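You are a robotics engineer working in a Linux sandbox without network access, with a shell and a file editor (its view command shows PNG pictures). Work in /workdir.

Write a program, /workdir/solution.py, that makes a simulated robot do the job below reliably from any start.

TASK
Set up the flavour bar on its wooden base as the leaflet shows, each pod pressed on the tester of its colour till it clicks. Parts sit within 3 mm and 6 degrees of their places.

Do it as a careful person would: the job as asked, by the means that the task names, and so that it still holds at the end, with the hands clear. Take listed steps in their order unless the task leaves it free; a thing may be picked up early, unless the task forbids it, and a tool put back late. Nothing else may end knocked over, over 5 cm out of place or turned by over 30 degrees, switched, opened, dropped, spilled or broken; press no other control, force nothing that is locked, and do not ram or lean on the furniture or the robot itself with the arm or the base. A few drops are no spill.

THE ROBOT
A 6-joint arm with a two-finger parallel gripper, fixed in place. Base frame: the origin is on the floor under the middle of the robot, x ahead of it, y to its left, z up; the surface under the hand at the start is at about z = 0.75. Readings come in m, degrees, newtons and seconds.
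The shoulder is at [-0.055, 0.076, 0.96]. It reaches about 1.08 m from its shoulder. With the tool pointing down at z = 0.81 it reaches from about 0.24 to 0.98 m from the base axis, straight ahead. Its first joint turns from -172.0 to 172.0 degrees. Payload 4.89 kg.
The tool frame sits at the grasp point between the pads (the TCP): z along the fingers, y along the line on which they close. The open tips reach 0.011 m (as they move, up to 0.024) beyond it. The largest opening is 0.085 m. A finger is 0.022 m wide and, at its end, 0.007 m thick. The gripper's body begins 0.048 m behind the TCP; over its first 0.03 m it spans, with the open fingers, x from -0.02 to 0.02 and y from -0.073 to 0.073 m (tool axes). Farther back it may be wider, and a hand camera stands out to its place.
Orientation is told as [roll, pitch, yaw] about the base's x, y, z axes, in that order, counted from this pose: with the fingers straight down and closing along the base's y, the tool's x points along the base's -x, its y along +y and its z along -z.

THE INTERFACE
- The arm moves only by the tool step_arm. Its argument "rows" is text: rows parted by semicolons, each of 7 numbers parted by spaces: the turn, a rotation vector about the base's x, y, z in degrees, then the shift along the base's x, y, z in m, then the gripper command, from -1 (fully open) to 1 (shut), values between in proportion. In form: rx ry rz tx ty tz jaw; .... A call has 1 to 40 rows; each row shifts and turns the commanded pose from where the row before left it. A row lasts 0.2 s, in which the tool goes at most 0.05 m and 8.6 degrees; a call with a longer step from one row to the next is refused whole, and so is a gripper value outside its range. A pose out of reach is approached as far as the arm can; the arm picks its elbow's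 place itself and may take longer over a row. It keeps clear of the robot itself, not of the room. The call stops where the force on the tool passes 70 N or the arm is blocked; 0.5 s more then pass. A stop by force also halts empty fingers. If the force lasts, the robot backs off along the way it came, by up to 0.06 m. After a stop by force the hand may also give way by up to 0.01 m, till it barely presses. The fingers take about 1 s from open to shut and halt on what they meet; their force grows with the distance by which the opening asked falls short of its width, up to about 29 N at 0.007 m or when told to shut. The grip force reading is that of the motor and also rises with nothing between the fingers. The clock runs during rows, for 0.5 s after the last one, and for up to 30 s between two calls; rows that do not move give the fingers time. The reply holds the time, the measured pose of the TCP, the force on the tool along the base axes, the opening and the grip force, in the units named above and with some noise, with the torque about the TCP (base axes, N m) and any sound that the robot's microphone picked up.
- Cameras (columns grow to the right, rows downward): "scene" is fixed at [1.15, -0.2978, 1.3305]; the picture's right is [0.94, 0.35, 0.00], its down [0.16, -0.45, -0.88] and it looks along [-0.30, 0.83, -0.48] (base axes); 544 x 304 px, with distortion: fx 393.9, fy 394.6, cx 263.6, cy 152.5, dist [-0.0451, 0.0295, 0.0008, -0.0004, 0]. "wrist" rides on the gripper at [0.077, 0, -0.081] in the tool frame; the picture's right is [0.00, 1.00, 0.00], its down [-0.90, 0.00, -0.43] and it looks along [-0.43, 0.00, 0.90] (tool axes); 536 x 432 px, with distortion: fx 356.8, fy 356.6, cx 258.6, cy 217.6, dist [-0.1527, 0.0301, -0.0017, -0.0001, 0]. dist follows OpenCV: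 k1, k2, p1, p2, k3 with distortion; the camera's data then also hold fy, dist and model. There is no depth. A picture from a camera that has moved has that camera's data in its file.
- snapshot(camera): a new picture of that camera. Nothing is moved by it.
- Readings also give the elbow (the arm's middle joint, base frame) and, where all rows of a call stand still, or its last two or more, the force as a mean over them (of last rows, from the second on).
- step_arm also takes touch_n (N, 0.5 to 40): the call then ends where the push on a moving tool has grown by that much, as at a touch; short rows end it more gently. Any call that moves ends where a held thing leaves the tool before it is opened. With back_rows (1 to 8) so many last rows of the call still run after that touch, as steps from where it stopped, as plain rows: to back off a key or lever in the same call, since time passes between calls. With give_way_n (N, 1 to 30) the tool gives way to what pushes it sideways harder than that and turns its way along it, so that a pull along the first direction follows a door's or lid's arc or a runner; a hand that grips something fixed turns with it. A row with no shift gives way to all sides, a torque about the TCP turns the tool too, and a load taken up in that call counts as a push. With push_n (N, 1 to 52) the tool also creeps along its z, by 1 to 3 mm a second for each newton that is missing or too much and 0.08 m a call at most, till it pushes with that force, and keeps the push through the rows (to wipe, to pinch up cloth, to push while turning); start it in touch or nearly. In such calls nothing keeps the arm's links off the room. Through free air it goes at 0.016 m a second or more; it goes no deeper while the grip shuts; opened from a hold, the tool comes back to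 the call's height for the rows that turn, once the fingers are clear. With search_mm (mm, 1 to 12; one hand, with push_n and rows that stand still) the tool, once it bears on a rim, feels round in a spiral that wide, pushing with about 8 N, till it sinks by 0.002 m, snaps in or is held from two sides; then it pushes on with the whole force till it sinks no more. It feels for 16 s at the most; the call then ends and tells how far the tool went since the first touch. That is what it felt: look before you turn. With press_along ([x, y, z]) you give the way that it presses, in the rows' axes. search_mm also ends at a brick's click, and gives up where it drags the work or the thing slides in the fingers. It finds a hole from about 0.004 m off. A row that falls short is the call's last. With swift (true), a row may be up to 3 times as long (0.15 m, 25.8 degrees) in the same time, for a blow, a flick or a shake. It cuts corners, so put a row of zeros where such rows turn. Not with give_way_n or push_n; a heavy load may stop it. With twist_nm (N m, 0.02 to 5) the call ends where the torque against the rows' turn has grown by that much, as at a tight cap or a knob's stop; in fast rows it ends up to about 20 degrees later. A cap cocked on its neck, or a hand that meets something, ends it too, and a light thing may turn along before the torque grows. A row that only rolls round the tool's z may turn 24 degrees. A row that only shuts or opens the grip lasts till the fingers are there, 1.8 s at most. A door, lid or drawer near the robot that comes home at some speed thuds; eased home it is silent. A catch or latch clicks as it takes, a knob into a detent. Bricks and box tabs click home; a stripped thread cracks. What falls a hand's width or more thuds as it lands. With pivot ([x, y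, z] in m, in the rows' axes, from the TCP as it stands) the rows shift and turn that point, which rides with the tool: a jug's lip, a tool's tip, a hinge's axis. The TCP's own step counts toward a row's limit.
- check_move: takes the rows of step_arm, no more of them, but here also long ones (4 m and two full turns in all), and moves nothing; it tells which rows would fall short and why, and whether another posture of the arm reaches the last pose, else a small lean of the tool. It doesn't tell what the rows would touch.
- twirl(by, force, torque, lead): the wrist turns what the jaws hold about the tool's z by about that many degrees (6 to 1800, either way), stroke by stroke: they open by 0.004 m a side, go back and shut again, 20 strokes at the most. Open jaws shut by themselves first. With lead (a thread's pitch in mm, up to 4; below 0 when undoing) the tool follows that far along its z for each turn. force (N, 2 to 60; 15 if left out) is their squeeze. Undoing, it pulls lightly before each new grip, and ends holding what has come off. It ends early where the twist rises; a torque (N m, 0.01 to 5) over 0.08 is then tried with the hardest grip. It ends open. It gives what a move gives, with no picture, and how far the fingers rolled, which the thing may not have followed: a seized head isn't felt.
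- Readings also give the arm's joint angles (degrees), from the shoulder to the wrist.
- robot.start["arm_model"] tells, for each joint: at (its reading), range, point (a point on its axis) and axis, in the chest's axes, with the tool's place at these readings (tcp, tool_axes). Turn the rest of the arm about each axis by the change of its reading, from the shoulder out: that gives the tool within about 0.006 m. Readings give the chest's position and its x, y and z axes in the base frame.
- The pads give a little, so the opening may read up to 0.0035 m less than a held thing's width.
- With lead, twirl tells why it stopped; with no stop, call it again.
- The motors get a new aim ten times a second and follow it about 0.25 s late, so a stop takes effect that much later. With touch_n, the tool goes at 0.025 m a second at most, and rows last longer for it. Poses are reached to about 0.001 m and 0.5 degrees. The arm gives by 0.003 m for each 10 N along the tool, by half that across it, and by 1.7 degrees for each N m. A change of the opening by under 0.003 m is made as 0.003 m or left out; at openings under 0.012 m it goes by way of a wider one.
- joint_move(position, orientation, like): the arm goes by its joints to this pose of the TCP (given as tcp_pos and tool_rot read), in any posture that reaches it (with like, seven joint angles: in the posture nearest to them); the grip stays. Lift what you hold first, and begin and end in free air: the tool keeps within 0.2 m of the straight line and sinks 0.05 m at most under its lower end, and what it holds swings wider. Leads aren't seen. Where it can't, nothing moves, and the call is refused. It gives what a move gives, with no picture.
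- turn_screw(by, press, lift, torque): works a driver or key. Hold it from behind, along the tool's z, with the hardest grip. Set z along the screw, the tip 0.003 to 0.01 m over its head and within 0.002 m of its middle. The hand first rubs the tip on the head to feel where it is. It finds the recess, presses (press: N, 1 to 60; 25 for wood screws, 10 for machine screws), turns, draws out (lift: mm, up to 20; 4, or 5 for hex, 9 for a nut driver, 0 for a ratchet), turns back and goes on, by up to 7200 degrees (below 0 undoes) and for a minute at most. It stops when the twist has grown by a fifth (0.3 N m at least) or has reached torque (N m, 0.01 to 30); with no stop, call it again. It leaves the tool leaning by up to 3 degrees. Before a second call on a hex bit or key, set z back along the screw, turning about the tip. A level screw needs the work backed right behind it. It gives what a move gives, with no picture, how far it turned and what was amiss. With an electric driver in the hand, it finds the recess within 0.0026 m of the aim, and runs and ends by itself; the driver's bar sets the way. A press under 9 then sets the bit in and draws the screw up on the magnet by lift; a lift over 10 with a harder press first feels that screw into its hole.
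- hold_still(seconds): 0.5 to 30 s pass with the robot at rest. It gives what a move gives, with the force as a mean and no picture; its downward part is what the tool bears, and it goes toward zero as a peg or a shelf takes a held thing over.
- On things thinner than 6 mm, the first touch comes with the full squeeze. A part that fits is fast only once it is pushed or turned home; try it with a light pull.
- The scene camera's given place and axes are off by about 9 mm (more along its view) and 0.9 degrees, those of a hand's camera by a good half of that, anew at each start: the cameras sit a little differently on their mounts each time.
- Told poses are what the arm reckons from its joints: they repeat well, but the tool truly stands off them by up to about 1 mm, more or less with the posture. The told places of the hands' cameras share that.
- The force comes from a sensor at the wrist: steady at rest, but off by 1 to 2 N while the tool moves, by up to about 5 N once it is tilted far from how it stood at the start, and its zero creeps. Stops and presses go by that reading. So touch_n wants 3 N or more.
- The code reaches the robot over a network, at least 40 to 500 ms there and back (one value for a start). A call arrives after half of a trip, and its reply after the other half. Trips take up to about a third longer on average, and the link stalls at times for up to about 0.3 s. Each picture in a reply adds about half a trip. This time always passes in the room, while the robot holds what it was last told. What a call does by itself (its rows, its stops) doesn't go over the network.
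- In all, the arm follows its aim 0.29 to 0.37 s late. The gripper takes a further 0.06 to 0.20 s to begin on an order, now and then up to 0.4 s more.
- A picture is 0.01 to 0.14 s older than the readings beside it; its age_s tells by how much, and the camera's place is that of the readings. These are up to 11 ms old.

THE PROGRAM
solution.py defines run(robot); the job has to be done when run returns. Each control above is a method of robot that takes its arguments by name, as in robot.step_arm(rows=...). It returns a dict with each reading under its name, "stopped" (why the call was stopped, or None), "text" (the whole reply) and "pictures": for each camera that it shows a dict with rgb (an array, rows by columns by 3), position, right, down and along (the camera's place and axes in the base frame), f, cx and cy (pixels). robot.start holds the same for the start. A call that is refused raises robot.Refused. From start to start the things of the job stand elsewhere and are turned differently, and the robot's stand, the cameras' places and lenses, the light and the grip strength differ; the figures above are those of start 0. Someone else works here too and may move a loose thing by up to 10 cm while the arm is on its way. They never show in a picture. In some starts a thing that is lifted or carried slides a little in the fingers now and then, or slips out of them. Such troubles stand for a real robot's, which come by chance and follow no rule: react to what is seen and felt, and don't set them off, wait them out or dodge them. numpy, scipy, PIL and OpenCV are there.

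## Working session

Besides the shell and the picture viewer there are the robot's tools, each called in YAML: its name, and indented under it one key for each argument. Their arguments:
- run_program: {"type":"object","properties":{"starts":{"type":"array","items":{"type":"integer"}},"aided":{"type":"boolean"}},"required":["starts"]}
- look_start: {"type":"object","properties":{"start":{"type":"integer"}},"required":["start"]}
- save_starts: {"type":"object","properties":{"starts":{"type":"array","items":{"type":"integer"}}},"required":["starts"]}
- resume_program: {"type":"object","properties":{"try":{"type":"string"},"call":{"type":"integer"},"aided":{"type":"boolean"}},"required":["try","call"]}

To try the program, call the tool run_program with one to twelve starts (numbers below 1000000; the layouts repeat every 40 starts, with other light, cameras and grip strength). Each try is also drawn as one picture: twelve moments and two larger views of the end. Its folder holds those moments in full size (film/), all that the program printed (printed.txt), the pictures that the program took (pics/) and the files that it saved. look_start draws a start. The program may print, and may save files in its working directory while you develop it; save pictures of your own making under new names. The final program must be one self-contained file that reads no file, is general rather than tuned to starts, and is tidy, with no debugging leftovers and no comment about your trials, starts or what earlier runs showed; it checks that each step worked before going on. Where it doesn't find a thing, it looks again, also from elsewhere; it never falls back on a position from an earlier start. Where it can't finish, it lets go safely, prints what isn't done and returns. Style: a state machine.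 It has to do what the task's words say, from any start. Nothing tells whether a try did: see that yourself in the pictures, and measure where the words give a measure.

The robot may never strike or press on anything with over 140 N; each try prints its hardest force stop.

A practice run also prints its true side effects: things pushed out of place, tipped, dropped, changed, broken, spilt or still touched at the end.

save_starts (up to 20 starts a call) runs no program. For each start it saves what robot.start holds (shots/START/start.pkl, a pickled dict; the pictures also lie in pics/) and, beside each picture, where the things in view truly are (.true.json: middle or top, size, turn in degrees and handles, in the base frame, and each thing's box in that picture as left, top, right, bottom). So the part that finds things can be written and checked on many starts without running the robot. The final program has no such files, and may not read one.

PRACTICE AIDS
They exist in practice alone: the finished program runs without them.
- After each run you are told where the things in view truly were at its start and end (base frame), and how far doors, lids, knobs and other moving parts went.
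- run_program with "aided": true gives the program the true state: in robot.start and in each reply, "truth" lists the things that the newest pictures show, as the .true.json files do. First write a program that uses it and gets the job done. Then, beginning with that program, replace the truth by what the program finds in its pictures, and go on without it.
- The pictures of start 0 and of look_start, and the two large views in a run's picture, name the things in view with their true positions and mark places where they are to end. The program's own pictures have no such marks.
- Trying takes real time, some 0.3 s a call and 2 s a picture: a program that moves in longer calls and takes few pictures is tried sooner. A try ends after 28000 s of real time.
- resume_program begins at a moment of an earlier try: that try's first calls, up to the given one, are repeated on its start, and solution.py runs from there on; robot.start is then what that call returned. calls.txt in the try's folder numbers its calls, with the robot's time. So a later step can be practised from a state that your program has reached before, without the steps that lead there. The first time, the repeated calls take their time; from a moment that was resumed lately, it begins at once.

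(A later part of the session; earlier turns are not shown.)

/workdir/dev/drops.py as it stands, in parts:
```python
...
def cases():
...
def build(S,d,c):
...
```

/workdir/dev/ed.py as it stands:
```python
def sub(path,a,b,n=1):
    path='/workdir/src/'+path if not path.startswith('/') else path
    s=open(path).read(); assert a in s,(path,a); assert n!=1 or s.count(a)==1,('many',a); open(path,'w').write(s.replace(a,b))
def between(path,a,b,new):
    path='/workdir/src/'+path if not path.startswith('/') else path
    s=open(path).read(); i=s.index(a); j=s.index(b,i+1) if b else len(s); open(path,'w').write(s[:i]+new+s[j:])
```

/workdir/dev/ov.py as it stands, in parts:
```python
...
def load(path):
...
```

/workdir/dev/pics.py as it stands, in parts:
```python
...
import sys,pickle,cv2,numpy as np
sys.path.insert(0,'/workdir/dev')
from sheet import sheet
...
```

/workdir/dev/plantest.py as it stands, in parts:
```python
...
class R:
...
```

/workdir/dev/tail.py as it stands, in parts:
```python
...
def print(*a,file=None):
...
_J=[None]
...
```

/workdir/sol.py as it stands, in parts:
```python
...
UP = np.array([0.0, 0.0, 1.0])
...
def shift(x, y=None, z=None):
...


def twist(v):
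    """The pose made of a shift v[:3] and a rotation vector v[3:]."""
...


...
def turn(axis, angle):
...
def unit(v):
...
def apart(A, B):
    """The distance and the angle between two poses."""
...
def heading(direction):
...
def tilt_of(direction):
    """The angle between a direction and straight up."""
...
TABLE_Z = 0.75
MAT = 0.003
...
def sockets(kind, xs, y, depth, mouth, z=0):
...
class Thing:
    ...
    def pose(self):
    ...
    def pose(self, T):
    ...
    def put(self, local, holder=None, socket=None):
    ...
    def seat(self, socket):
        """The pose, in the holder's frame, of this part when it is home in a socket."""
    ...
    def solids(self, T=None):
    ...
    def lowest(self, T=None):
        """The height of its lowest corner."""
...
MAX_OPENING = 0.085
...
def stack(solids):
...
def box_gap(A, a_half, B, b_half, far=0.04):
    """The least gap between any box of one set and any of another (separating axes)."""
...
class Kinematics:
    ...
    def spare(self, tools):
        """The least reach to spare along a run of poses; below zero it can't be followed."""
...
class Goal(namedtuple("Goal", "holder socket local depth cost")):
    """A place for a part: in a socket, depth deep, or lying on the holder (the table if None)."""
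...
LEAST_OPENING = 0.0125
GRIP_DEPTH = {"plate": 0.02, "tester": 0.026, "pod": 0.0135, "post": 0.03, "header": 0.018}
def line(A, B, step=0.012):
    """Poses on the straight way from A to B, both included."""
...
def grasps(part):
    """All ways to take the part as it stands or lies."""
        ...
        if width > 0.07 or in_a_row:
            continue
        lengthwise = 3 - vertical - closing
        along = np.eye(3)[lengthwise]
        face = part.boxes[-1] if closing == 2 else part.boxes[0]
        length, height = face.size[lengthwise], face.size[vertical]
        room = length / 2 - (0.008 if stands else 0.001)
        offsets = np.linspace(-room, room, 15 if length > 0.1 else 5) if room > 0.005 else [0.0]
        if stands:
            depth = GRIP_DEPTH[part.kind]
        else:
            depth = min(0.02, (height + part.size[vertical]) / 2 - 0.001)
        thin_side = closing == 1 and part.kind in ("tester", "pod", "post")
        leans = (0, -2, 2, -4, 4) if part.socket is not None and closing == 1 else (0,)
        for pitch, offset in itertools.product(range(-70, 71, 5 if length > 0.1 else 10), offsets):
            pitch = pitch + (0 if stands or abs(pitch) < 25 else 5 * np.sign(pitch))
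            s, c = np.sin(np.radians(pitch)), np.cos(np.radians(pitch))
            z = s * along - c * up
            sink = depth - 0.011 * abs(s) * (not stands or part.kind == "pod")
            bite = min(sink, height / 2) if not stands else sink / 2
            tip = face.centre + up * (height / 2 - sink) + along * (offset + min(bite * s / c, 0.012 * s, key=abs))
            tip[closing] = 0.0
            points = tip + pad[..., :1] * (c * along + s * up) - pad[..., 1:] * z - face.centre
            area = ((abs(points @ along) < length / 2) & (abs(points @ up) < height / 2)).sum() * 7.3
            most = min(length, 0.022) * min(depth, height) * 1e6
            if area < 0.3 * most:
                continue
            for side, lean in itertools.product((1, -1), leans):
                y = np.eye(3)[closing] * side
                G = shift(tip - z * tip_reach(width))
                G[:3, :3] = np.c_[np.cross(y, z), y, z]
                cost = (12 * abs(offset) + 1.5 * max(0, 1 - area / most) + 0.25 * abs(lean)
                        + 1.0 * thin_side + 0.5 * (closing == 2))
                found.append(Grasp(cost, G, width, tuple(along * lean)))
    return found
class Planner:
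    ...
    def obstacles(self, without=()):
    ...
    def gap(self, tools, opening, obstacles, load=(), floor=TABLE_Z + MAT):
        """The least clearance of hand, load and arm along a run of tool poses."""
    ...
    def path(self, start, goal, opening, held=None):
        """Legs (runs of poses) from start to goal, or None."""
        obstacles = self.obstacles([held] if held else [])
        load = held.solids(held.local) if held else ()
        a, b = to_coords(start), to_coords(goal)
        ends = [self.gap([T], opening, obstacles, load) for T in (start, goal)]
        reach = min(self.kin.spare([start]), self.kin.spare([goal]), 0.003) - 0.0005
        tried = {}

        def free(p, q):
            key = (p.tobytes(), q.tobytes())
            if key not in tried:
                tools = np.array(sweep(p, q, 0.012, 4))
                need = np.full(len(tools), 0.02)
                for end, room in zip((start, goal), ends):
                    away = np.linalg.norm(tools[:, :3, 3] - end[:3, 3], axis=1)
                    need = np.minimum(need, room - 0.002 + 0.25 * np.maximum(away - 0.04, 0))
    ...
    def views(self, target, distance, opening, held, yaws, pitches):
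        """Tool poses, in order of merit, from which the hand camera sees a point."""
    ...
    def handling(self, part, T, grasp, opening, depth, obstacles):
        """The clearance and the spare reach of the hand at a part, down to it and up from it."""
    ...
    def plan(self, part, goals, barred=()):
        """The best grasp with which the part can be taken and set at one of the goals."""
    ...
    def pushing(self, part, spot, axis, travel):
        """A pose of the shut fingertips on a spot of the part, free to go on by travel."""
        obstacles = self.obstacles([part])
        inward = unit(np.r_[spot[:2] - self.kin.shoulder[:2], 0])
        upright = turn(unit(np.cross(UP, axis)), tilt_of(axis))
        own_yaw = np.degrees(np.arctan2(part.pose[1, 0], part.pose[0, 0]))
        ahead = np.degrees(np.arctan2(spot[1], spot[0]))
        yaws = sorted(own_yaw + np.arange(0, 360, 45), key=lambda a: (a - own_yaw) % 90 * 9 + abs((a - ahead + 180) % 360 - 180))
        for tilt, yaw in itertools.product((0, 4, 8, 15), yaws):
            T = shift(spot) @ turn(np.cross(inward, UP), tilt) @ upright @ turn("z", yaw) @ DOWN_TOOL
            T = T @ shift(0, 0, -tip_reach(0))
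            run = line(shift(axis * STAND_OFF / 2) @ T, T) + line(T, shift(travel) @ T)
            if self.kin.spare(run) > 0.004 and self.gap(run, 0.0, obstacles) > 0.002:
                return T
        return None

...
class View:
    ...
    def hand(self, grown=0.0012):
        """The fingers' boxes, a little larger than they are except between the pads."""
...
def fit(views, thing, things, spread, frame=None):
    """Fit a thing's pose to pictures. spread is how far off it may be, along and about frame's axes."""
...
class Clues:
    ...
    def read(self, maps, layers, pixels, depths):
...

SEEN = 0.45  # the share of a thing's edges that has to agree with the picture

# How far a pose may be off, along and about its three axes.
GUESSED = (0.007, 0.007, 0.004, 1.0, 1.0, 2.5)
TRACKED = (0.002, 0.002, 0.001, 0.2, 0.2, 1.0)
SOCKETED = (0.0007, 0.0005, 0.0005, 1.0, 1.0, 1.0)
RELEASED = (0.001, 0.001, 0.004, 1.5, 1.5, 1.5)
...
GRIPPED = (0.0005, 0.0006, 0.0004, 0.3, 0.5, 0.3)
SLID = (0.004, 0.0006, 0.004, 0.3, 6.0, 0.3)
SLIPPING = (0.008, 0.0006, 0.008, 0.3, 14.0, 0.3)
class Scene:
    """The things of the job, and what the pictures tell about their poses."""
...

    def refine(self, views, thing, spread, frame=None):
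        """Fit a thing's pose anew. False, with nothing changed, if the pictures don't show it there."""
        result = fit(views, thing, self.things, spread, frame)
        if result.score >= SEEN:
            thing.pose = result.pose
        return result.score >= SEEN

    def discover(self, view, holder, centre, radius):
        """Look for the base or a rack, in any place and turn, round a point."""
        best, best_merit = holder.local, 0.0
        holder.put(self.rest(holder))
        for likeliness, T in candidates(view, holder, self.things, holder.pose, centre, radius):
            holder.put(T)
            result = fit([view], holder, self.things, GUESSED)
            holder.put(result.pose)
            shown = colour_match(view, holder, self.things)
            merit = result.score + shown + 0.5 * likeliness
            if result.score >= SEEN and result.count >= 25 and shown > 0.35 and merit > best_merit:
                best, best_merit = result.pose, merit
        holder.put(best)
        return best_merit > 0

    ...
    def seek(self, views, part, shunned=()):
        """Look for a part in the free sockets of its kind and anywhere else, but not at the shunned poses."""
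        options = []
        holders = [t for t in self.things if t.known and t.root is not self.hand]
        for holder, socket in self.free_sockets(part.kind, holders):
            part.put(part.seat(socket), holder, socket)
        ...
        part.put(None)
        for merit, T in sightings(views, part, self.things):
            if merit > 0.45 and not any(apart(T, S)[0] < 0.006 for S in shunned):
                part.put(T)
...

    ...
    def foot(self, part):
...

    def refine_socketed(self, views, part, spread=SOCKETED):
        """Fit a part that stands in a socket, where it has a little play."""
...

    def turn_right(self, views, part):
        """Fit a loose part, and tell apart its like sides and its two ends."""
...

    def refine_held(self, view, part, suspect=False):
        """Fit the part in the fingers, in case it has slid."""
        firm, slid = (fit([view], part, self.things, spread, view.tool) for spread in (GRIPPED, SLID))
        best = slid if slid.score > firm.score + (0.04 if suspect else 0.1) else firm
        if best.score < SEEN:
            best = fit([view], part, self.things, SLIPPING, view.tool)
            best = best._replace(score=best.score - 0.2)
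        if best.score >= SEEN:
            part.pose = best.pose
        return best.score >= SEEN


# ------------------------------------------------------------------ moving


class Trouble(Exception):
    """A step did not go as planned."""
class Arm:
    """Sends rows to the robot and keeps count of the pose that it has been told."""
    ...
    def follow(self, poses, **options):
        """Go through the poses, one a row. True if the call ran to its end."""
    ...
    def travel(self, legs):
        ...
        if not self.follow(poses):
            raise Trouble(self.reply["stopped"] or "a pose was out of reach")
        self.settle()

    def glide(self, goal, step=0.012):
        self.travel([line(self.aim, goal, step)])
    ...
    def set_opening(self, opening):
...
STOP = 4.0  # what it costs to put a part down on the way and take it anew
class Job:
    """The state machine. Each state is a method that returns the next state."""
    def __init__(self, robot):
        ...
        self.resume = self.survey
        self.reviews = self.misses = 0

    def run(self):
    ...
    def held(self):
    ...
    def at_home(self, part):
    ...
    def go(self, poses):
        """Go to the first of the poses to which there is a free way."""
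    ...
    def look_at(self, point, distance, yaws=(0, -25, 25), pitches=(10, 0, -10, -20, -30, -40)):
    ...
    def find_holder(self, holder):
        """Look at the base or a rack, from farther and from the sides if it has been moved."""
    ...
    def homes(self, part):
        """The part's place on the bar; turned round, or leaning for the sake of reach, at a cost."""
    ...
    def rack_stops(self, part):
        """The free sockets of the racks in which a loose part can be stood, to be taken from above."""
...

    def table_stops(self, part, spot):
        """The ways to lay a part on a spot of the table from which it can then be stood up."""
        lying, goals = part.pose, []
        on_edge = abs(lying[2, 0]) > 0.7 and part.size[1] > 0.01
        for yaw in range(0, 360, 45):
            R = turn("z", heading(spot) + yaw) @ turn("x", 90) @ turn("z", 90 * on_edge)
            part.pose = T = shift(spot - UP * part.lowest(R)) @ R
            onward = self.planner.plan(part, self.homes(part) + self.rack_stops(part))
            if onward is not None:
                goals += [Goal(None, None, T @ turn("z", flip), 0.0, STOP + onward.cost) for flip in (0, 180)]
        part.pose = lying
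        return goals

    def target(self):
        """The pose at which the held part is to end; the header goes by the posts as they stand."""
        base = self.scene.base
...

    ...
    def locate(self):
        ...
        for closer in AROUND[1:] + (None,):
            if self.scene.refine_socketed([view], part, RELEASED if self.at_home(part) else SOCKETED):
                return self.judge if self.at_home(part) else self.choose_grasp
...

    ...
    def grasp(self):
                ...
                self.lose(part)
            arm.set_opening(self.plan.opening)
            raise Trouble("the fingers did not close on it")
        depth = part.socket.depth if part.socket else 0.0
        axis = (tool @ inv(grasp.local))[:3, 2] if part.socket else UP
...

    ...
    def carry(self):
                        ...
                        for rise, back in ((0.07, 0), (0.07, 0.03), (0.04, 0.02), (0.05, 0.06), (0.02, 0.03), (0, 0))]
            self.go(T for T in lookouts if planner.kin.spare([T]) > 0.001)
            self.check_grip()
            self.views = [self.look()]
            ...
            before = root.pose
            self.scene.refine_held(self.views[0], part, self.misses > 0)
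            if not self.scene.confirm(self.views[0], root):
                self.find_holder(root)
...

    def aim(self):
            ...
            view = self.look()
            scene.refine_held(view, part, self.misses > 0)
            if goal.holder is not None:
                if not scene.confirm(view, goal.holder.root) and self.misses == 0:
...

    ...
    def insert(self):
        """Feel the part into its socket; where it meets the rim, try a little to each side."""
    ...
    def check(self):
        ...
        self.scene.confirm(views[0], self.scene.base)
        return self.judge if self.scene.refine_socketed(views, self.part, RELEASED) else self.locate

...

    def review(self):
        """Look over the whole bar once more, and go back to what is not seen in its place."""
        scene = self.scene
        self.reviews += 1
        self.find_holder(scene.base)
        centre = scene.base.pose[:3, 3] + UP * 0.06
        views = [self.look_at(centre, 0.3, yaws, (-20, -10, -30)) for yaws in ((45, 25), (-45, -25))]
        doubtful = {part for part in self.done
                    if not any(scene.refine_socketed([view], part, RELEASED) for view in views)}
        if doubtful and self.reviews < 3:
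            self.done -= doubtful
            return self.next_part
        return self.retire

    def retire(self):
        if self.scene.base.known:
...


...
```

```bash
cd /workdir; export OMP_NUM_THREADS=1; cat > /tmp/e.py <<'E'
import sys;sys.path.insert(0,'/workdir/dev')
from ed import *
sub('p2_plan.py','''        ends = [self.gap([T], opening, obstacles, load) for T in (start, goal)]
''','''        ends = [self.gap([T], opening, obstacles, load) for T in (start, goal)]
        if ends[1] < -0.001:
            return None
''')
sub('p2_plan.py','''        if stands:
            depth = GRIP_DEPTH[part.kind]
        else:
            depth = min(0.02, (height + part.size[vertical]) / 2 - 0.001)
''','''        flat = height < 0.005
        if stands:
            depth = GRIP_DEPTH[part.kind]
        else:
            depth = min(0.02, (height + part.size[vertical]) / 2 - 0.001 * (not flat))
''')
sub('p2_plan.py','''            if area < 0.3 * most:
''','''            if area < 0.3 * most and not flat:
''')
sub('p2_plan.py','''self.gap(run, 0.0, obstacles) > 0.002:''','''self.gap(run, 0.0, obstacles, floor=TABLE_Z - MAT) > 0.002:''')
sub('p5_arm.py','''            raise Trouble(self.reply["stopped"] or "a pose was out of reach")
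''','''            raise Trouble(self.reply["stopped"] or "a pose was out of reach")
        if np.linalg.norm(self.reply["contact_force"]) > 10:
            raise Trouble("the hand has met something on its way")
''')
sub('p6_job.py','''            self.go(T for T in lookouts if planner.kin.spare([T]) > 0.001)
''','''            lookouts = [T for T in lookouts if planner.kin.spare([T]) > 0.001]
            self.go(sorted(lookouts, key=lambda T: planner.gap(
                [T], self.arm.opening, obstacles, part.solids(part.local)) < 0.01))
''')
E
python3 /tmp/e.py; ./build.sh debug
cat > dev/dropplan.py <<'E'
"""plans for the poses of the drop set"""
from drops import *
import sol as S,os,time
from plantest import R,carry
C=cases(); f='/workdir/dev/dropposes.pkl'; P=pickle.load(open(f,'rb')) if os.path.exists(f) else {}
for n in [int(a) for a in sys.argv[1:]] or range(len(C)):
    d,c=C[n]; views,t,things=build(S,d,c); j=S.Job(R(0)); sc=j.scene
    if n not in P:
        s2=S.Scene(); s2.things=things; s2.hand=things[0]; s2.hand.put(views[2].tool)
        ok=s2.seek(views[:3],t) and not t.socket and s2.turn_right(views[3:],t).score>0.5 and np.linalg.norm(t.pose[:3,3]-c['truth']['centre'])<0.01
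        P[n]=t.pose if ok else None; pickle.dump(P,open(f,'wb'))
    if P[n] is None: print(n,c['name'],'-'); continue
    del sc.things[19:]
    for a,(k,fl,local,h,sk) in zip(sc.things,c['things']): a.put(local,None if h is None else sc.things[h],None if sk is None else sc.things[h].sockets[sk])
    p=sc.things[c['k']]; p.put(P[n]); out=[]; t0=time.time()
    need=[j.places[p][0]] if p.kind=='pod' else [q for q in sc.parts if q.kind=='post'] if p.kind=='header' else []
    for q in need: h,sk=j.places[q]; q.put(q.seat(sk),h,sk)
    s='%d %s low%.0f up%s'%(n,p.name,(p.lowest()-0.75)*1e3,np.round(p.pose[2,:3],1))
    carry(j,p,out); print(s,'%.0fs'%(time.time()-t0),*out,flush=True)
E
(python3 dev/dropplan.py $(seq 0 31) > /tmp/o1.txt 2>&1; cat /tmp/o1.txt)
```

```text
0 cherry plate low24 up[-0. -1. -0.] 0s cpla:35/54(5) 
1 vanilla plate low0 up[-0.  1.  0.] 5s vpla:2/0T(10) 45/45(5) 
2 cherry tester low21 up[-0. -0.  1.] 0s
3 vanilla tester low2 up[-1. -0.  0.] 0s vtes:44/45F(7) 
4 menthol pod low3 up[ 0. -0.  1.] 0s
5 vanilla pod -
6 post low21 up[0. 0. 1.] 0s
7 post low25 up[-0.  0.  1.] 0s
8 header low24 up[-0.  0.  1.] 0s
9 tobacco plate low0 up[1. 0. 0.] 19s tpla:DRAG DRAG DRAG DRAG LOOP
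10 menthol plate low26 up[ 0. -0.  1.] 0s
11 tobacco tester low21 up[-0.  0.  1.] 0s
12 vanilla tester low3 up[-0.  0.  1.] 0s
13 vanilla pod low26 up[ 0. -0.  1.] 0s
14 post low1 up[ 0. -1.  0.] 0s ppos:44/45(3) 
15 post -
16 header -
17 menthol plate low1 up[-0.1 -1.  -0. ] 5s mpla:5/0T(10) 45/45F(8) 
18 vanilla plate low1 up[ 0. -1. -0.] 5s vpla:0/0T(9) 45/45F(8) 
19 vanilla tester low5 up[-0.  0.  1.] 0s
20 menthol tester low2 up[1. 0. 0.] 4s mtes:DRAG 2/0T(13) 54/35R(8) 0/1(0) 
21 post low22 up[-0. -0.  1.] 0s
22 post low1 up[-0.  0.  1.] 0s
23 vanilla plate low1 up[-0. -0.  1.] 0s
24 cherry plate low4 up[ 0. -0.  1.] 0s
25 tobacco tester low21 up[-0.  0.  1.] 0s
26 menthol tester low28 up[0. 0. 1.] 0s
27 menthol pod low21 up[0. 0. 1.] 0s
28 vanilla pod low0 up[ 0.   0.5 -0.9] 2s vpod:32/30T(12) 54/35(4) 
29 post low3 up[-0. -0.  1.] 0s
30 post low2 up[-1.  0.  0.] 1s ppos:1/0T(9) 49/40(4) 
31 header low20 up[0. 1. 0.] 9s hhea:1/0T(15) 0/89F(9) 
```

```bash
cd /workdir; export OMP_NUM_THREADS=1; cat > /tmp/a.py <<'E'
import sys;sys.path.insert(0,'/workdir/dev')
from drops import *
import sol as S
from plantest import R
from sol import *
np.set_printoptions(suppress=True,precision=3)
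C=cases(); P=pickle.load(open('/workdir/dev/dropposes.pkl','rb'))
d,c=C[9]; j=S.Job(R(0)); sc=j.scene; del sc.things[19:]
for a,(k,fl,local,h,sk) in zip(sc.things,c['things']): a.put(local,None if h is None else sc.things[h],None if sk is None else sc.things[h].sockets[sk])
p=sc.things[c['k']]; p.put(P[9]); print(p.pose)
for t in sc.things:
    if t.known and t is not p:
        g=box_gap(*stack(p.solids()),*stack(t.solids()))
        if g<0.04: print(t.name,round(g*1e3,1))
ob=j.planner.obstacles([p]); G=grasps(p); print(len(G))
r=[(round(j.planner.handling(p,p.pose,g,max(g.width+0.006,LEAST_OPENING),0,ob)[0]*1e3,1),g.width,round(tilt_of(-(p.pose@g.local)[:3,2]))) for g in G]
print(sorted(r)[::-1][:12])
c0=sc.base.pose[:3,3]*(1,1,0); spot=c0-0.24*unit(c0)+UP*TABLE_Z
print(len(j.table_stops(p,spot)))
E
python3 /tmp/a.py
```

```text
[[ 0.001 -0.33  -0.944  0.667]
 [-0.001  0.944 -0.33   0.228]
 [ 1.     0.001  0.     0.77 ]
 [ 0.     0.     0.     1.   ]]
base 11.0
178
[(np.float64(23.7), np.float64(0.0037), 35), (np.float64(23.7), np.float64(0.0037), 20), (np.float64(23.7), np.float64(0.0037), 20), (np.float64(23.7), np.float64(0.0037), 20), (np.float64(23.7), np.float64(0.0037), 20), (np.float64(23.7), np.float64(0.0037), 20), (np.float64(23.7), np.float64(0.0037), 20), (np.float64(23.7), np.float64(0.0037), 10), (np.float64(23.7), np.float64(0.0037), 10), (np.float64(23.7), np.float64(0.0037), 10), (np.float64(23.7), np.float64(0.0037), 10), (np.float64(23.7), np.float64(0.0037), 10)]
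16
```

```bash
cd /workdir; export OMP_NUM_THREADS=1; cat >> /tmp/a.py <<'E'
print([(t.name,t.holder.name) for t in sc.parts if t.known and t.holder])
for goal in j.homes(p):
  for g in G:
    if g.width>0.01: continue
    T=goal.pose@g.local; tl=tilt_of(-T[:3,2])
    if tl<60:
        print(round(tilt_of(-(p.pose@g.local)[:3,2])),round(tl),g.local[:3,3]*1e3,np.array(j.planner.handling(p,p.pose,g,0.0157,0,ob))*1e3,np.array(j.planner.handling(p,goal.pose,g,0.0157,0.012,ob))*1e3)
E
python3 /tmp/a.py | tail -n +9 | head -50
```

```text
[('menthol plate', 'plate rack'), ('vanilla plate', 'base'), ('cherry plate', 'base'), ('tobacco tester', 'tester rack'), ('menthol tester', 'tester rack'), ('vanilla tester', 'tester rack'), ('cherry tester', 'tester rack'), ('vanilla pod', 'tester rack'), ('post', 'plate rack'), ('post', 'plate rack'), ('header', 'plate rack')]
75 14 [16.875  0.    -8.894] [-144.668  159.945] [  0.    123.589]
75 14 [16.875  0.    -8.894] [-1000. -1000.] [ -0.489 123.589]
75 14 [16.875  0.     1.606] [-144.64   149.765] [  0.    123.729]
75 14 [16.875  0.     1.606] [-1000. -1000.] [  0.    123.729]
75 14 [16.875  0.    12.106] [-144.609  139.602] [  0.    123.868]
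75 14 [16.875  0.    12.106] [-1000. -1000.] [  0.    123.868]
75 14 [16.875  0.    22.606] [-144.576  129.457] [  5.996 124.008]
75 14 [16.875  0.    22.606] [-1000. -1000.] [  5.996 124.008]
75 14 [16.875  0.    33.106] [-144.541  119.334] [ 16.496 124.147]
75 14 [16.875  0.    33.106] [-1000. -1000.] [ 16.496 124.147]
65 24 [20.238  0.    -9.641] [-92.487 142.061] [-0.048 76.46 ]
65 24 [20.238  0.    -9.641] [-1000. -1000.] [-16.216  76.46 ]
65 24 [20.238  0.     0.859] [-92.432 131.448] [ 0.  76.6]
65 24 [20.238  0.     0.859] [-1000. -1000.] [-11.779  76.6  ]
65 24 [20.238  0.    11.359] [-92.371 120.83 ] [ 0.   76.74]
65 24 [20.238  0.    11.359] [-1000. -1000.] [-1.505 76.74 ]
65 24 [20.238  0.    21.859] [-92.306 110.206] [ 4.914 76.881]
65 24 [20.238  0.    21.859] [-1000. -1000.] [ 4.914 76.881]
65 24 [20.238  0.    32.359] [-92.236  99.576] [15.414 77.021]
65 24 [20.238  0.    32.359] [-1000. -1000.] [15.414 77.021]
55 34 [ 22.982   0.    -10.733] [-40.116 138.73 ] [-3.694 31.602]
55 34 [ 22.982   0.    -10.733] [-1000. -1000.] [-29.998  31.602]
55 34 [22.982  0.    -0.233] [-40.041 127.844] [ 0.    31.743]
55 34 [22.982  0.    -0.233] [-1000. -1000.] [-27.88   31.743]
55 34 [22.982  0.    10.267] [-39.96  116.938] [ 0.    31.884]
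55 34 [22.982  0.    10.267] [-39.96  116.938] [-21.858  31.884]
55 34 [22.982  0.    20.767] [-39.872 106.011] [ 4.305 32.025]
55 34 [22.982  0.    20.767] [-39.872 106.011] [-13.631  32.025]
55 34 [22.982  0.    31.267] [-39.778  95.059] [14.805 32.166]
55 34 [22.982  0.    31.267] [-39.778  95.059] [-3.131 32.166]
45 44 [ 25.026   0.    -12.138] [-11.523 150.149] [-1000.      -10.159]
45 44 [ 25.026   0.    -12.138] [  1.737 150.149] [-1000.      -10.159]
45 44 [25.026  0.    -1.638] [-11.518 139.191] [-1000.      -10.017]
45 44 [25.026  0.    -1.638] [  8.95  139.191] [-1000.      -10.017]
45 44 [25.026  0.     8.862] [-11.513 128.21 ] [-1000.       -9.875]
45 44 [25.026  0.     8.862] [ 10.856 128.21 ] [-1000.       -9.875]
45 44 [25.026  0.    19.362] [-11.508 117.204] [-1000.       -9.733]
45 44 [25.026  0.    19.362] [ 10.947 117.204] [-1000.       -9.733]
45 44 [25.026  0.    29.862] [-11.503 106.172] [-1000.       -9.591]
45 44 [25.026  0.    29.862] [ 11.045 106.172] [-1000.       -9.591]
35 54 [ 26.306   0.    -13.811] [  1.922 174.053] [-1000.      -48.131]
35 54 [ 26.306   0.    -13.811] [  1.922 174.053] [-1000.      -48.131]
35 54 [26.306  0.    -3.311] [  7.831 163.159] [-1000.      -47.988]
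35 54 [26.306  0.    -3.311] [  7.831 163.159] [-1000.      -47.988]
35 54 [26.306  0.     7.189] [ 10.912 152.246] [-1000.      -47.845]
35 54 [26.306  0.     7.189] [ 13.739 152.246] [-1000.      -47.845]
35 54 [26.306  0.    17.689] [ 10.917 141.314] [-1000.      -47.703]
35 54 [26.306  0.    17.689] [ 21.992 141.314] [-1000.      -47.703]
35 54 [26.306  0.    28.189] [ 10.923 130.361] [-1000.     -47.56]
```

```bash
cd /workdir; cat > /tmp/b.py <<'E'
import re,glob,collections
S=collections.defaultdict(list)
for f in sorted(glob.glob('runs/014*/trace.txt')):
    st=None;L=open(f).read().split('\n');seq=[]
    for i,l in enumerate(L):
        m=re.match(r'  \[(\d+)\] (\w+) (.*)',l)
        if m: st=m[2]; part=m[3]; call=m[1]; seq=[]; continue
        m=re.match(r'\s+fit (.*?)\s+([\d.]+) n(\d+) (.*)',l)
        if m and m[1]==part and st in('CARRY','AIM'):
            seq.append((float(m[2]),m[3],m[4]))
            if len(seq)==2 and (seq[0][0]<0.55 or seq[1][0]>seq[0][0]+0.1): print(f[9:17],call,st,part,seq[0][:2],seq[1])
        if m and st in('REVIEW',) and 'start8' not in f and m[1] not in('base','plate rack','tester rack'): S[st,m[1].split()[-1]].append(float(m[2]))
        if m and st in('LOCATE','APPROACH') and m[1]==part and 'start8' not in f: S[st,m[1].split()[-1]].append(float(m[2]))
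for k in sorted(S): print(k,sorted(S[k])[:10])
E
python3 /tmp/b.py
```

```text
start25/ 26 CARRY tobacco plate (0.7, '30') (0.9, '31', '[-0.5 -0.7 -1.1  0.1  0.3 -0. ]')
start25/ 64 AIM vanilla plate (0.57, '13') (1.0, '16', '[-1.5  0.1  1.8  0.   3.9 -0.1]')
start25/ 82 CARRY cherry plate (0.65, '25') (0.98, '24', '[-1.1 -0.3 -1.   0.   0.3 -0. ]')
start25/ 136 CARRY vanilla tester (0.33, '54') (0.63, '62', '[ 4.7 -0.   8.2 -0.1 -1.7  0. ]')
start25/ 162 CARRY cherry tester (0.61, '56') (0.95, '56', '[ 0.6 -0.6  2.4  0.1 -0.  -0. ]')
start25/ 283 AIM tobacco pod (0.78, '34') (1.0, '35', '[ 0.5 -0.2  0.6 -0.  -4.8  0. ]')
start25/ 319 CARRY cherry pod (0.61, '31') (0.75, '38', '[-2.1  0.2 -0.8 -0.1  0.4  0.1]')
start25/ 368 AIM tobacco pod (0.51, '31') (0.86, '38', '[ 0.3  0.   2.8  0.1  1.7 -0.1]')
start25/ 453 AIM header (0.71, '57') (0.87, '53', '[ 4.6  0.1  4.9 -0.1 -0.8 -0.1]')
start32/ 44 CARRY menthol plate (0.51, '32') (0.46, '32', '[-0.1 -0.2  0.7 -0.   0.9 -0. ]')
start32/ 46 AIM menthol plate (0.37, '32') (0.38, '32', '[-0.3 -0.  -0.1 -0.   0.8 -0. ]')
start32/ 254 AIM vanilla pod (0.72, '42') (0.88, '43', '[-1.  -0.1  2.7 -0.1 -1.7  0.1]')
start32/ 272 CARRY vanilla pod (0.76, '32') (0.87, '38', '[-1.1 -0.3 -1.2  0.   0.1 -0. ]')
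start38/ 211 AIM tobacco pod (0.84, '42') (0.99, '42', '[-0.3  0.3  1.1 -0.  -3.5 -0. ]')
start38/ 359 AIM cherry pod (0.42, '48') (0.51, '48', '[ 0.8  0.3 -2.1 -0.1 -0.7  0. ]')
start38/ 375 CARRY cherry pod (0.75, '31') (1.0, '31', '[-1.8  0.5 -0.3 -0.  -0.3 -0. ]')
start38/ 377 AIM cherry pod (0.87, '38') (0.98, '31', '[ 0.7  0.  -0.5 -0.  -0.7  0. ]')
start6/t 26 CARRY tobacco plate (0.67, '31') (1.0, '27', '[-1.8  0.4  0.2 -0.   0.7  0. ]')
start6/t 80 CARRY cherry plate (0.79, '33') (0.9, '31', '[-0.2  0.4  0.3 -0.  -0.1  0. ]')
start6/t 107 CARRY tobacco tester (0.6, '44') (0.87, '52', '[-0.   0.7  2.2 -0.   0.4  0. ]')
start6/t 251 CARRY tobacco pod (0.55, '23') (0.81, '31', '[ 5.4  0.3 -3.1 -0.1 -6.9  0. ]')
start6/t 256 AIM tobacco pod (0.64, '32') (0.86, '23', '[-2.5 -0.   2.  -0.   3.4  0. ]')
start6/t 361 CARRY cherry pod (0.34, '31') (0.76, '31', '[ 2.3  0.2  2.2  0.  -2.6 -0.1]')
start6/t 419 AIM post (0.64, '58') (0.78, '58', '[-0.9  0.4 -0.4  0.1 -0.3 -0.1]')
start8/t 26 CARRY tobacco plate (0.45, '26') (0.71, '34', '[ 4.8 -0.4 -0.1  0.1  5.9 -0. ]')
start8/t 28 AIM tobacco plate (0.73, '36') (0.92, '35', '[-1.5 -0.4  1.1 -0.  -4.2 -0. ]')
start8/t 242 AIM vanilla pod (0.7, '48') (0.8, '48', '[ 0.7  0.1  0.8  0.  -4.2 -0. ]')
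start8/t 260 AIM vanilla pod (0.48, '38') (0.71, '31', '[-0.9  0.4 -0.4  0.  -1.6 -0.1]')
start8/t 354 AIM post (0.06, '60') (0.28, '54', '[ 5.6  0.1 -1.4 -0.  14.6  0. ]')
start8/t 357 CARRY post (0.05, '52') (0.4, '66', '[ 3.2 -0.5 -0.3  0.1 15.4 -0. ]')
start8/t 359 AIM post (0.06, '57') (0.55, '57', '[ 4.1 -0.7  0.4  0.1 15.1 -0. ]')
('APPROACH', 'header') [0.9, 1.0, 1.0, 1.0, 1.0]
('APPROACH', 'plate') [0.5, 0.6, 0.61, 0.65, 0.69, 0.69, 0.77, 0.78, 0.78, 0.78]
('APPROACH', 'pod') [0.63, 0.63, 0.63, 0.65, 0.65, 0.65, 0.66, 0.68, 0.68, 0.72]
('APPROACH', 'post') [0.66, 0.73, 0.74, 0.91, 0.94, 0.95, 0.95, 0.95, 0.96, 0.97]
('APPROACH', 'tester') [0.75, 0.77, 0.8, 0.87, 0.89, 0.89, 0.9, 0.91, 0.92, 0.93]
('LOCATE', 'header') [0.93, 0.96, 0.99, 0.99, 1.0]
('LOCATE', 'plate') [0.65, 0.73, 0.77, 0.78, 0.79, 0.8, 0.85, 0.88, 0.91, 0.92]
('LOCATE', 'pod') [0.61, 0.65, 0.7, 0.71, 0.73, 0.8, 0.81, 0.82, 0.86, 0.87]
('LOCATE', 'post') [0.74, 0.81, 0.82, 0.82, 0.85, 0.86, 0.88, 0.88, 0.88, 0.97]
('LOCATE', 'tester') [0.69, 0.7, 0.71, 0.73, 0.78, 0.78, 0.8, 0.84, 0.84, 0.85]
('REVIEW', 'header') [0.48, 0.87, 0.88, 0.92, 0.96]
('REVIEW', 'plate') [0.0, 0.0, 0.0, 0.0, 0.0, 0.0, 0.0, 0.0, 0.55, 0.67]
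('REVIEW', 'pod') [0.0, 0.0, 0.0, 0.0, 0.0, 0.0, 0.0, 0.0, 0.0, 0.0]
('REVIEW', 'post') [0.67, 0.72, 0.72, 0.76, 0.79, 0.83, 0.87, 0.91, 0.93, 0.94]
('REVIEW', 'tester') [0.0, 0.12, 0.31, 0.41, 0.59, 0.67, 0.72, 0.75, 0.76, 0.79]
```

```bash
cd /workdir; export OMP_NUM_THREADS=1; cat > /tmp/e.py <<'E'
import sys;sys.path.insert(0,'/workdir/dev')
from ed import *
sub('p4_scene.py','''SEEN = 0.45  # the share of a thing's edges that has to agree with the picture
''','''SEEN = 0.45  # the share of a thing's edges that has to agree with the picture
SURE = 0.6  # the same, for a part to count as set
REACH = 1.06
''')
between('p4_scene.py','    def refine(self','    def discover','''    def refine(self, views, thing, spread, frame=None, least=SEEN):
        """Fit a thing's pose anew. False, with nothing changed, if the pictures don't show it there."""
        result = fit(views, thing, self.things, spread, frame)
        if result.score >= least:
            thing.pose = result.pose
        return result.score >= least

''')
sub('p4_scene.py','''            if merit > 0.45 and not any(apart(T, S)[0] < 0.006 for S in shunned):''','''            if merit > 0.45 and np.hypot(*T[:2, 3]) < REACH and not any(apart(T, S)[0] < 0.006 for S in shunned):''')
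between('p4_scene.py','    def refine_socketed','    def turn_right','''    def refine_socketed(self, views, part, released=False):
        """Fit a part that stands in a socket, where it has a little play, or may stand proud if just released."""
        part.local = part.seat(part.socket) @ turn("z", 180 * (part.local[0, 0] < 0))
        spread, least = (RELEASED, SURE) if released else (SOCKETED, SEEN)
        return self.refine(views, part, spread, self.foot(part), least)

''')
between('p4_scene.py','    def refine_held','# ------------------------------------------------------------------ moving','''    def refine_held(self, view, part, suspect=False):
        """Fit the part in the fingers, in case it has slid. False if there is no telling how it is held."""
        def doubted(spread, doubt):
            result = fit([view], part, self.things, spread, view.tool)
            return result._replace(score=result.score - max(doubt, 0.25 * (apart(part.pose, result.pose)[1] > 10)))

        firm, slid = doubted(GRIPPED, 0.0), doubted(SLID, 0.0)
        best = slid if slid.score > firm.score + (0.04 if suspect else 0.1) else firm
        if best.score < SEEN:
            best = max(best, doubted(SLIPPING, 0.2), key=lambda result: result.score)
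        if best.score >= SEEN:
            part.pose = best.pose
        return best.score >= 0.27 or firm.count < 12


''')
sub('p6_job.py','''self.scene.refine_socketed([view], part, RELEASED if self.at_home(part) else SOCKETED)''','''self.scene.refine_socketed([view], part, self.at_home(part))''')
sub('p6_job.py','''self.scene.refine_socketed(views, self.part, RELEASED)''','''self.scene.refine_socketed(views, self.part, released=True)''')
between('p6_job.py','    def review','    def retire','''    def review(self):
        """Look over the whole bar once more, and go back to what is not seen in its place."""
        scene = self.scene
        if self.reviewed:
            return self.retire
        self.reviewed = True
        self.find_holder(scene.base)
        centre = scene.base.pose[:3, 3] + UP * 0.06
        views = [self.look_at(centre, 0.3, yaws, (-20, -10, -30)) for yaws in ((45, 25), (-45, -25))]
        self.done = {part for part in self.done
                     if any(scene.refine_socketed([view], part, released=True) for view in views)}
        return self.next_part

''')
sub('p6_job.py','''        self.reviews = self.misses = 0
''','''        self.misses, self.reviewed = 0, False
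''')
sub('p6_job.py','''        arm.set_opening(self.plan.opening)
        part.put(goal.local''','''        arm.set_opening(self.plan.opening)
        self.reviewed = False
        part.put(goal.local''')
sub('p6_job.py','''            self.scene.refine_held(self.views[0], part, self.misses > 0)
''','''            if not self.scene.refine_held(self.views[0], part, self.misses > 0):
                return self.set_down
''')
sub('p6_job.py','''            scene.refine_held(view, part, self.misses > 0)
''','''            if not scene.refine_held(view, part, self.misses > 0):
                return self.set_down
''')
between('p6_job.py','    def table_stops','    def target','''    def table_stops(self, part, spot):
        """The ways to lay or stand a part on a spot of the table from which it can be taken on."""
        before, goals = part.pose, []
        on_edge = abs(before[2, 0]) > 0.7 and part.size[1] > 0.01
        attitudes = ((turn("x", 90) @ turn("z", 90 * on_edge), STOP), (np.eye(4), 2 * STOP))
        for yaw, (attitude, cost) in itertools.product(range(0, 360, 45), attitudes):
            R = turn("z", heading(spot) + yaw) @ attitude
            part.pose = T = shift(spot - UP * part.lowest(R)) @ R
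            onward = self.planner.plan(part, self.homes(part) + self.rack_stops(part))
            if onward is not None:
                goals += [Goal(None, None, T @ turn("z", flip), 0.0, cost + onward.cost) for flip in (0, 180)]
        part.pose = before
        return goals

''')
E
python3 /tmp/e.py; ./build.sh debug; python3 dev/dropplan.py 1 9 17 18 20 28 30 31
cat > dev/inject.py <<'E'


# ---- practice only: let go of some parts on the way, to try the recovery
_rng=np.random.default_rng(); _TODROP=[None]
_travel=Arm.travel
def _dropping(s,legs):
    j=_J[0]; fr=_sys._getframe(2).f_code.co_name
    if _TODROP[0] is None:
        P=j.scene.parts; _TODROP[0]={P[k] for k in _PICK(_rng)}
    if _REPLAY[0] or fr!='carry' or j.held not in _TODROP[0]: return _travel(s,legs)
    _TODROP[0].discard(j.held); poses=[T for leg in legs for T in leg[1:]]; k=int(_rng.integers(0,len(poses)))
    print('     ## INJECTED DROP',j.held.name,k,len(poses))
    s.follow(poses[:k+1]); a=_rng.uniform(0,360); T=shift(s.aim[:3,3]+UP*0.01)@twist(np.r_[0,0,0,9*np.cos(a),9*np.sin(a),0])@shift(-s.aim[:3,3])@s.aim
    if j.planner.kin.spare([T])>0.002: s.follow(line(s.aim,T)[1:])
    s.jaw=1-2*(j.plan.opening)/MAX_OPENING; s.follow([s.aim]*2); s.follow(line(s.aim,shift(-0.012,-0.008,0.035)@s.aim)[1:]); s.set_opening(0.0)
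    s.follow(line(s.aim,shift(0,0,0.02)@poses[-1])[1:])
Arm.travel=_dropping
def _PICK(r): return list(r.permutation(4)[:2])+[4+r.integers(4),8+r.integers(4),12+r.integers(2),14]
E
cat > build.sh <<'E'
#!/bin/bash
cd /workdir; cat src/p*.py > sol.py; cp sol.py solution.py
[ -n "$1" ] && cat dev/tail.py >> solution.py
[ "$1" = inject ] && cat dev/inject.py >> solution.py
exit 0
E
```

```text
1 vanilla plate low0 up[-0.  1.  0.] 5s vpla:2/0T(10) 45/45(5) 
9 tobacco plate low0 up[1. 0. 0.] 18s tpla:DRAG DRAG DRAG DRAG LOOP
17 menthol plate low1 up[-0.1 -1.  -0. ] 5s mpla:5/0T(10) 45/45F(8) 
18 vanilla plate low1 up[ 0. -1. -0.] 5s vpla:0/0T(9) 45/45F(8) 
20 menthol tester low2 up[1. 0. 0.] 5s mtes:DRAG 2/0T(13) 54/35R(8) 0/1(0) 
28 vanilla pod low0 up[ 0.   0.5 -0.9] 2s vpod:32/30T(12) 54/35(4) 
30 post low2 up[-1.  0.  0.] 1s ppos:1/0T(9) 49/40(4) 
31 header low20 up[0. 1. 0.] 9s hhea:1/0T(15) 0/89F(9) Traceback (most recent call last):
  File "/tmp/e.py", line 24, in <module>
    between('p4_scene.py','    def refine_held','# ------------------------------------------------------------------ moving','''    def refine_held(self, view, part, suspect=False):
    ~~~~~~~^^^^^^^^^^^^^^^^^^^^^^^^^^^^^^^^^^^^^^^^^^^^^^^^^^^^^^^^^^^^^^^^^^^^^^^^^^^^^^^^^^^^^^^^^^^^^^^^^^^^^^^^^^^^^^^^^^^^^^^^^^^^^^^^^^^^^^^^^^^^^^^^^^^^^^^^^^^^^^^^^^^^^^^^^^^
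            """Fit the part in the fingers, in case it has slid. False if there is no telling how it is held."""
            ^^^^^^^^^^^^^^^^^^^^^^^^^^^^^^^^^^^^^^^^^^^^^^^^^^^^^^^^^^^^^^^^^^^^^^^^^^^^^^^^^^^^^^^^^^^^^^^^^^^^
    ...<12 lines>...
    
    
    ''')
    ^^^^
  File "/workdir/dev/ed.py", line 6, in between
    s=open(path).read(); i=s.index(a); j=s.index(b,i+1) if b else len(s); open(path,'w').write(s[:i]+new+s[j:])
                                         ~~~~~~~^^^^^^^
ValueError: substring not found
```

```bash
cd /workdir; export OMP_NUM_THREADS=1; python3 - <<'E'
s=open('/tmp/e.py').read()
i=s.index("between('p4_scene.py','    def refine_held'")
s=s[:s.index("sub('p4_scene.py'")]+s[i:].replace("'# ------------------------------------------------------------------ moving'","None")
exec(s)
E
./build.sh debug; python3 dev/dropplan.py 1 9 17 18 20 28 30 31
```

```text
1 vanilla plate low0 up[-0.  1.  0.] 6s vpla:2/0T(10) 45/45(5) 
9 tobacco plate low0 up[1. 0. 0.] 3s tpla:34/55T(11) 0/0(0) 
17 menthol plate low1 up[-0.1 -1.  -0. ] 5s mpla:5/0T(10) 45/45F(8) 
18 vanilla plate low1 up[ 0. -1. -0.] 5s vpla:0/0T(9) 45/45F(8) 
20 menthol tester low2 up[1. 0. 0.] 5s mtes:DRAG 2/0T(13) 54/35R(8) 0/1(0) 
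28 vanilla pod low0 up[ 0.   0.5 -0.9] 3s vpod:32/30T(12) 54/35(4) 
30 post low2 up[-1.  0.  0.] 1s ppos:1/0T(9) 49/40(4) 
31 header low20 up[0. 1. 0.] 9s hhea:1/0T(15) 0/89F(9) 
```

```bash
cd /workdir; ./build.sh inject
```

```text
(no output)
```

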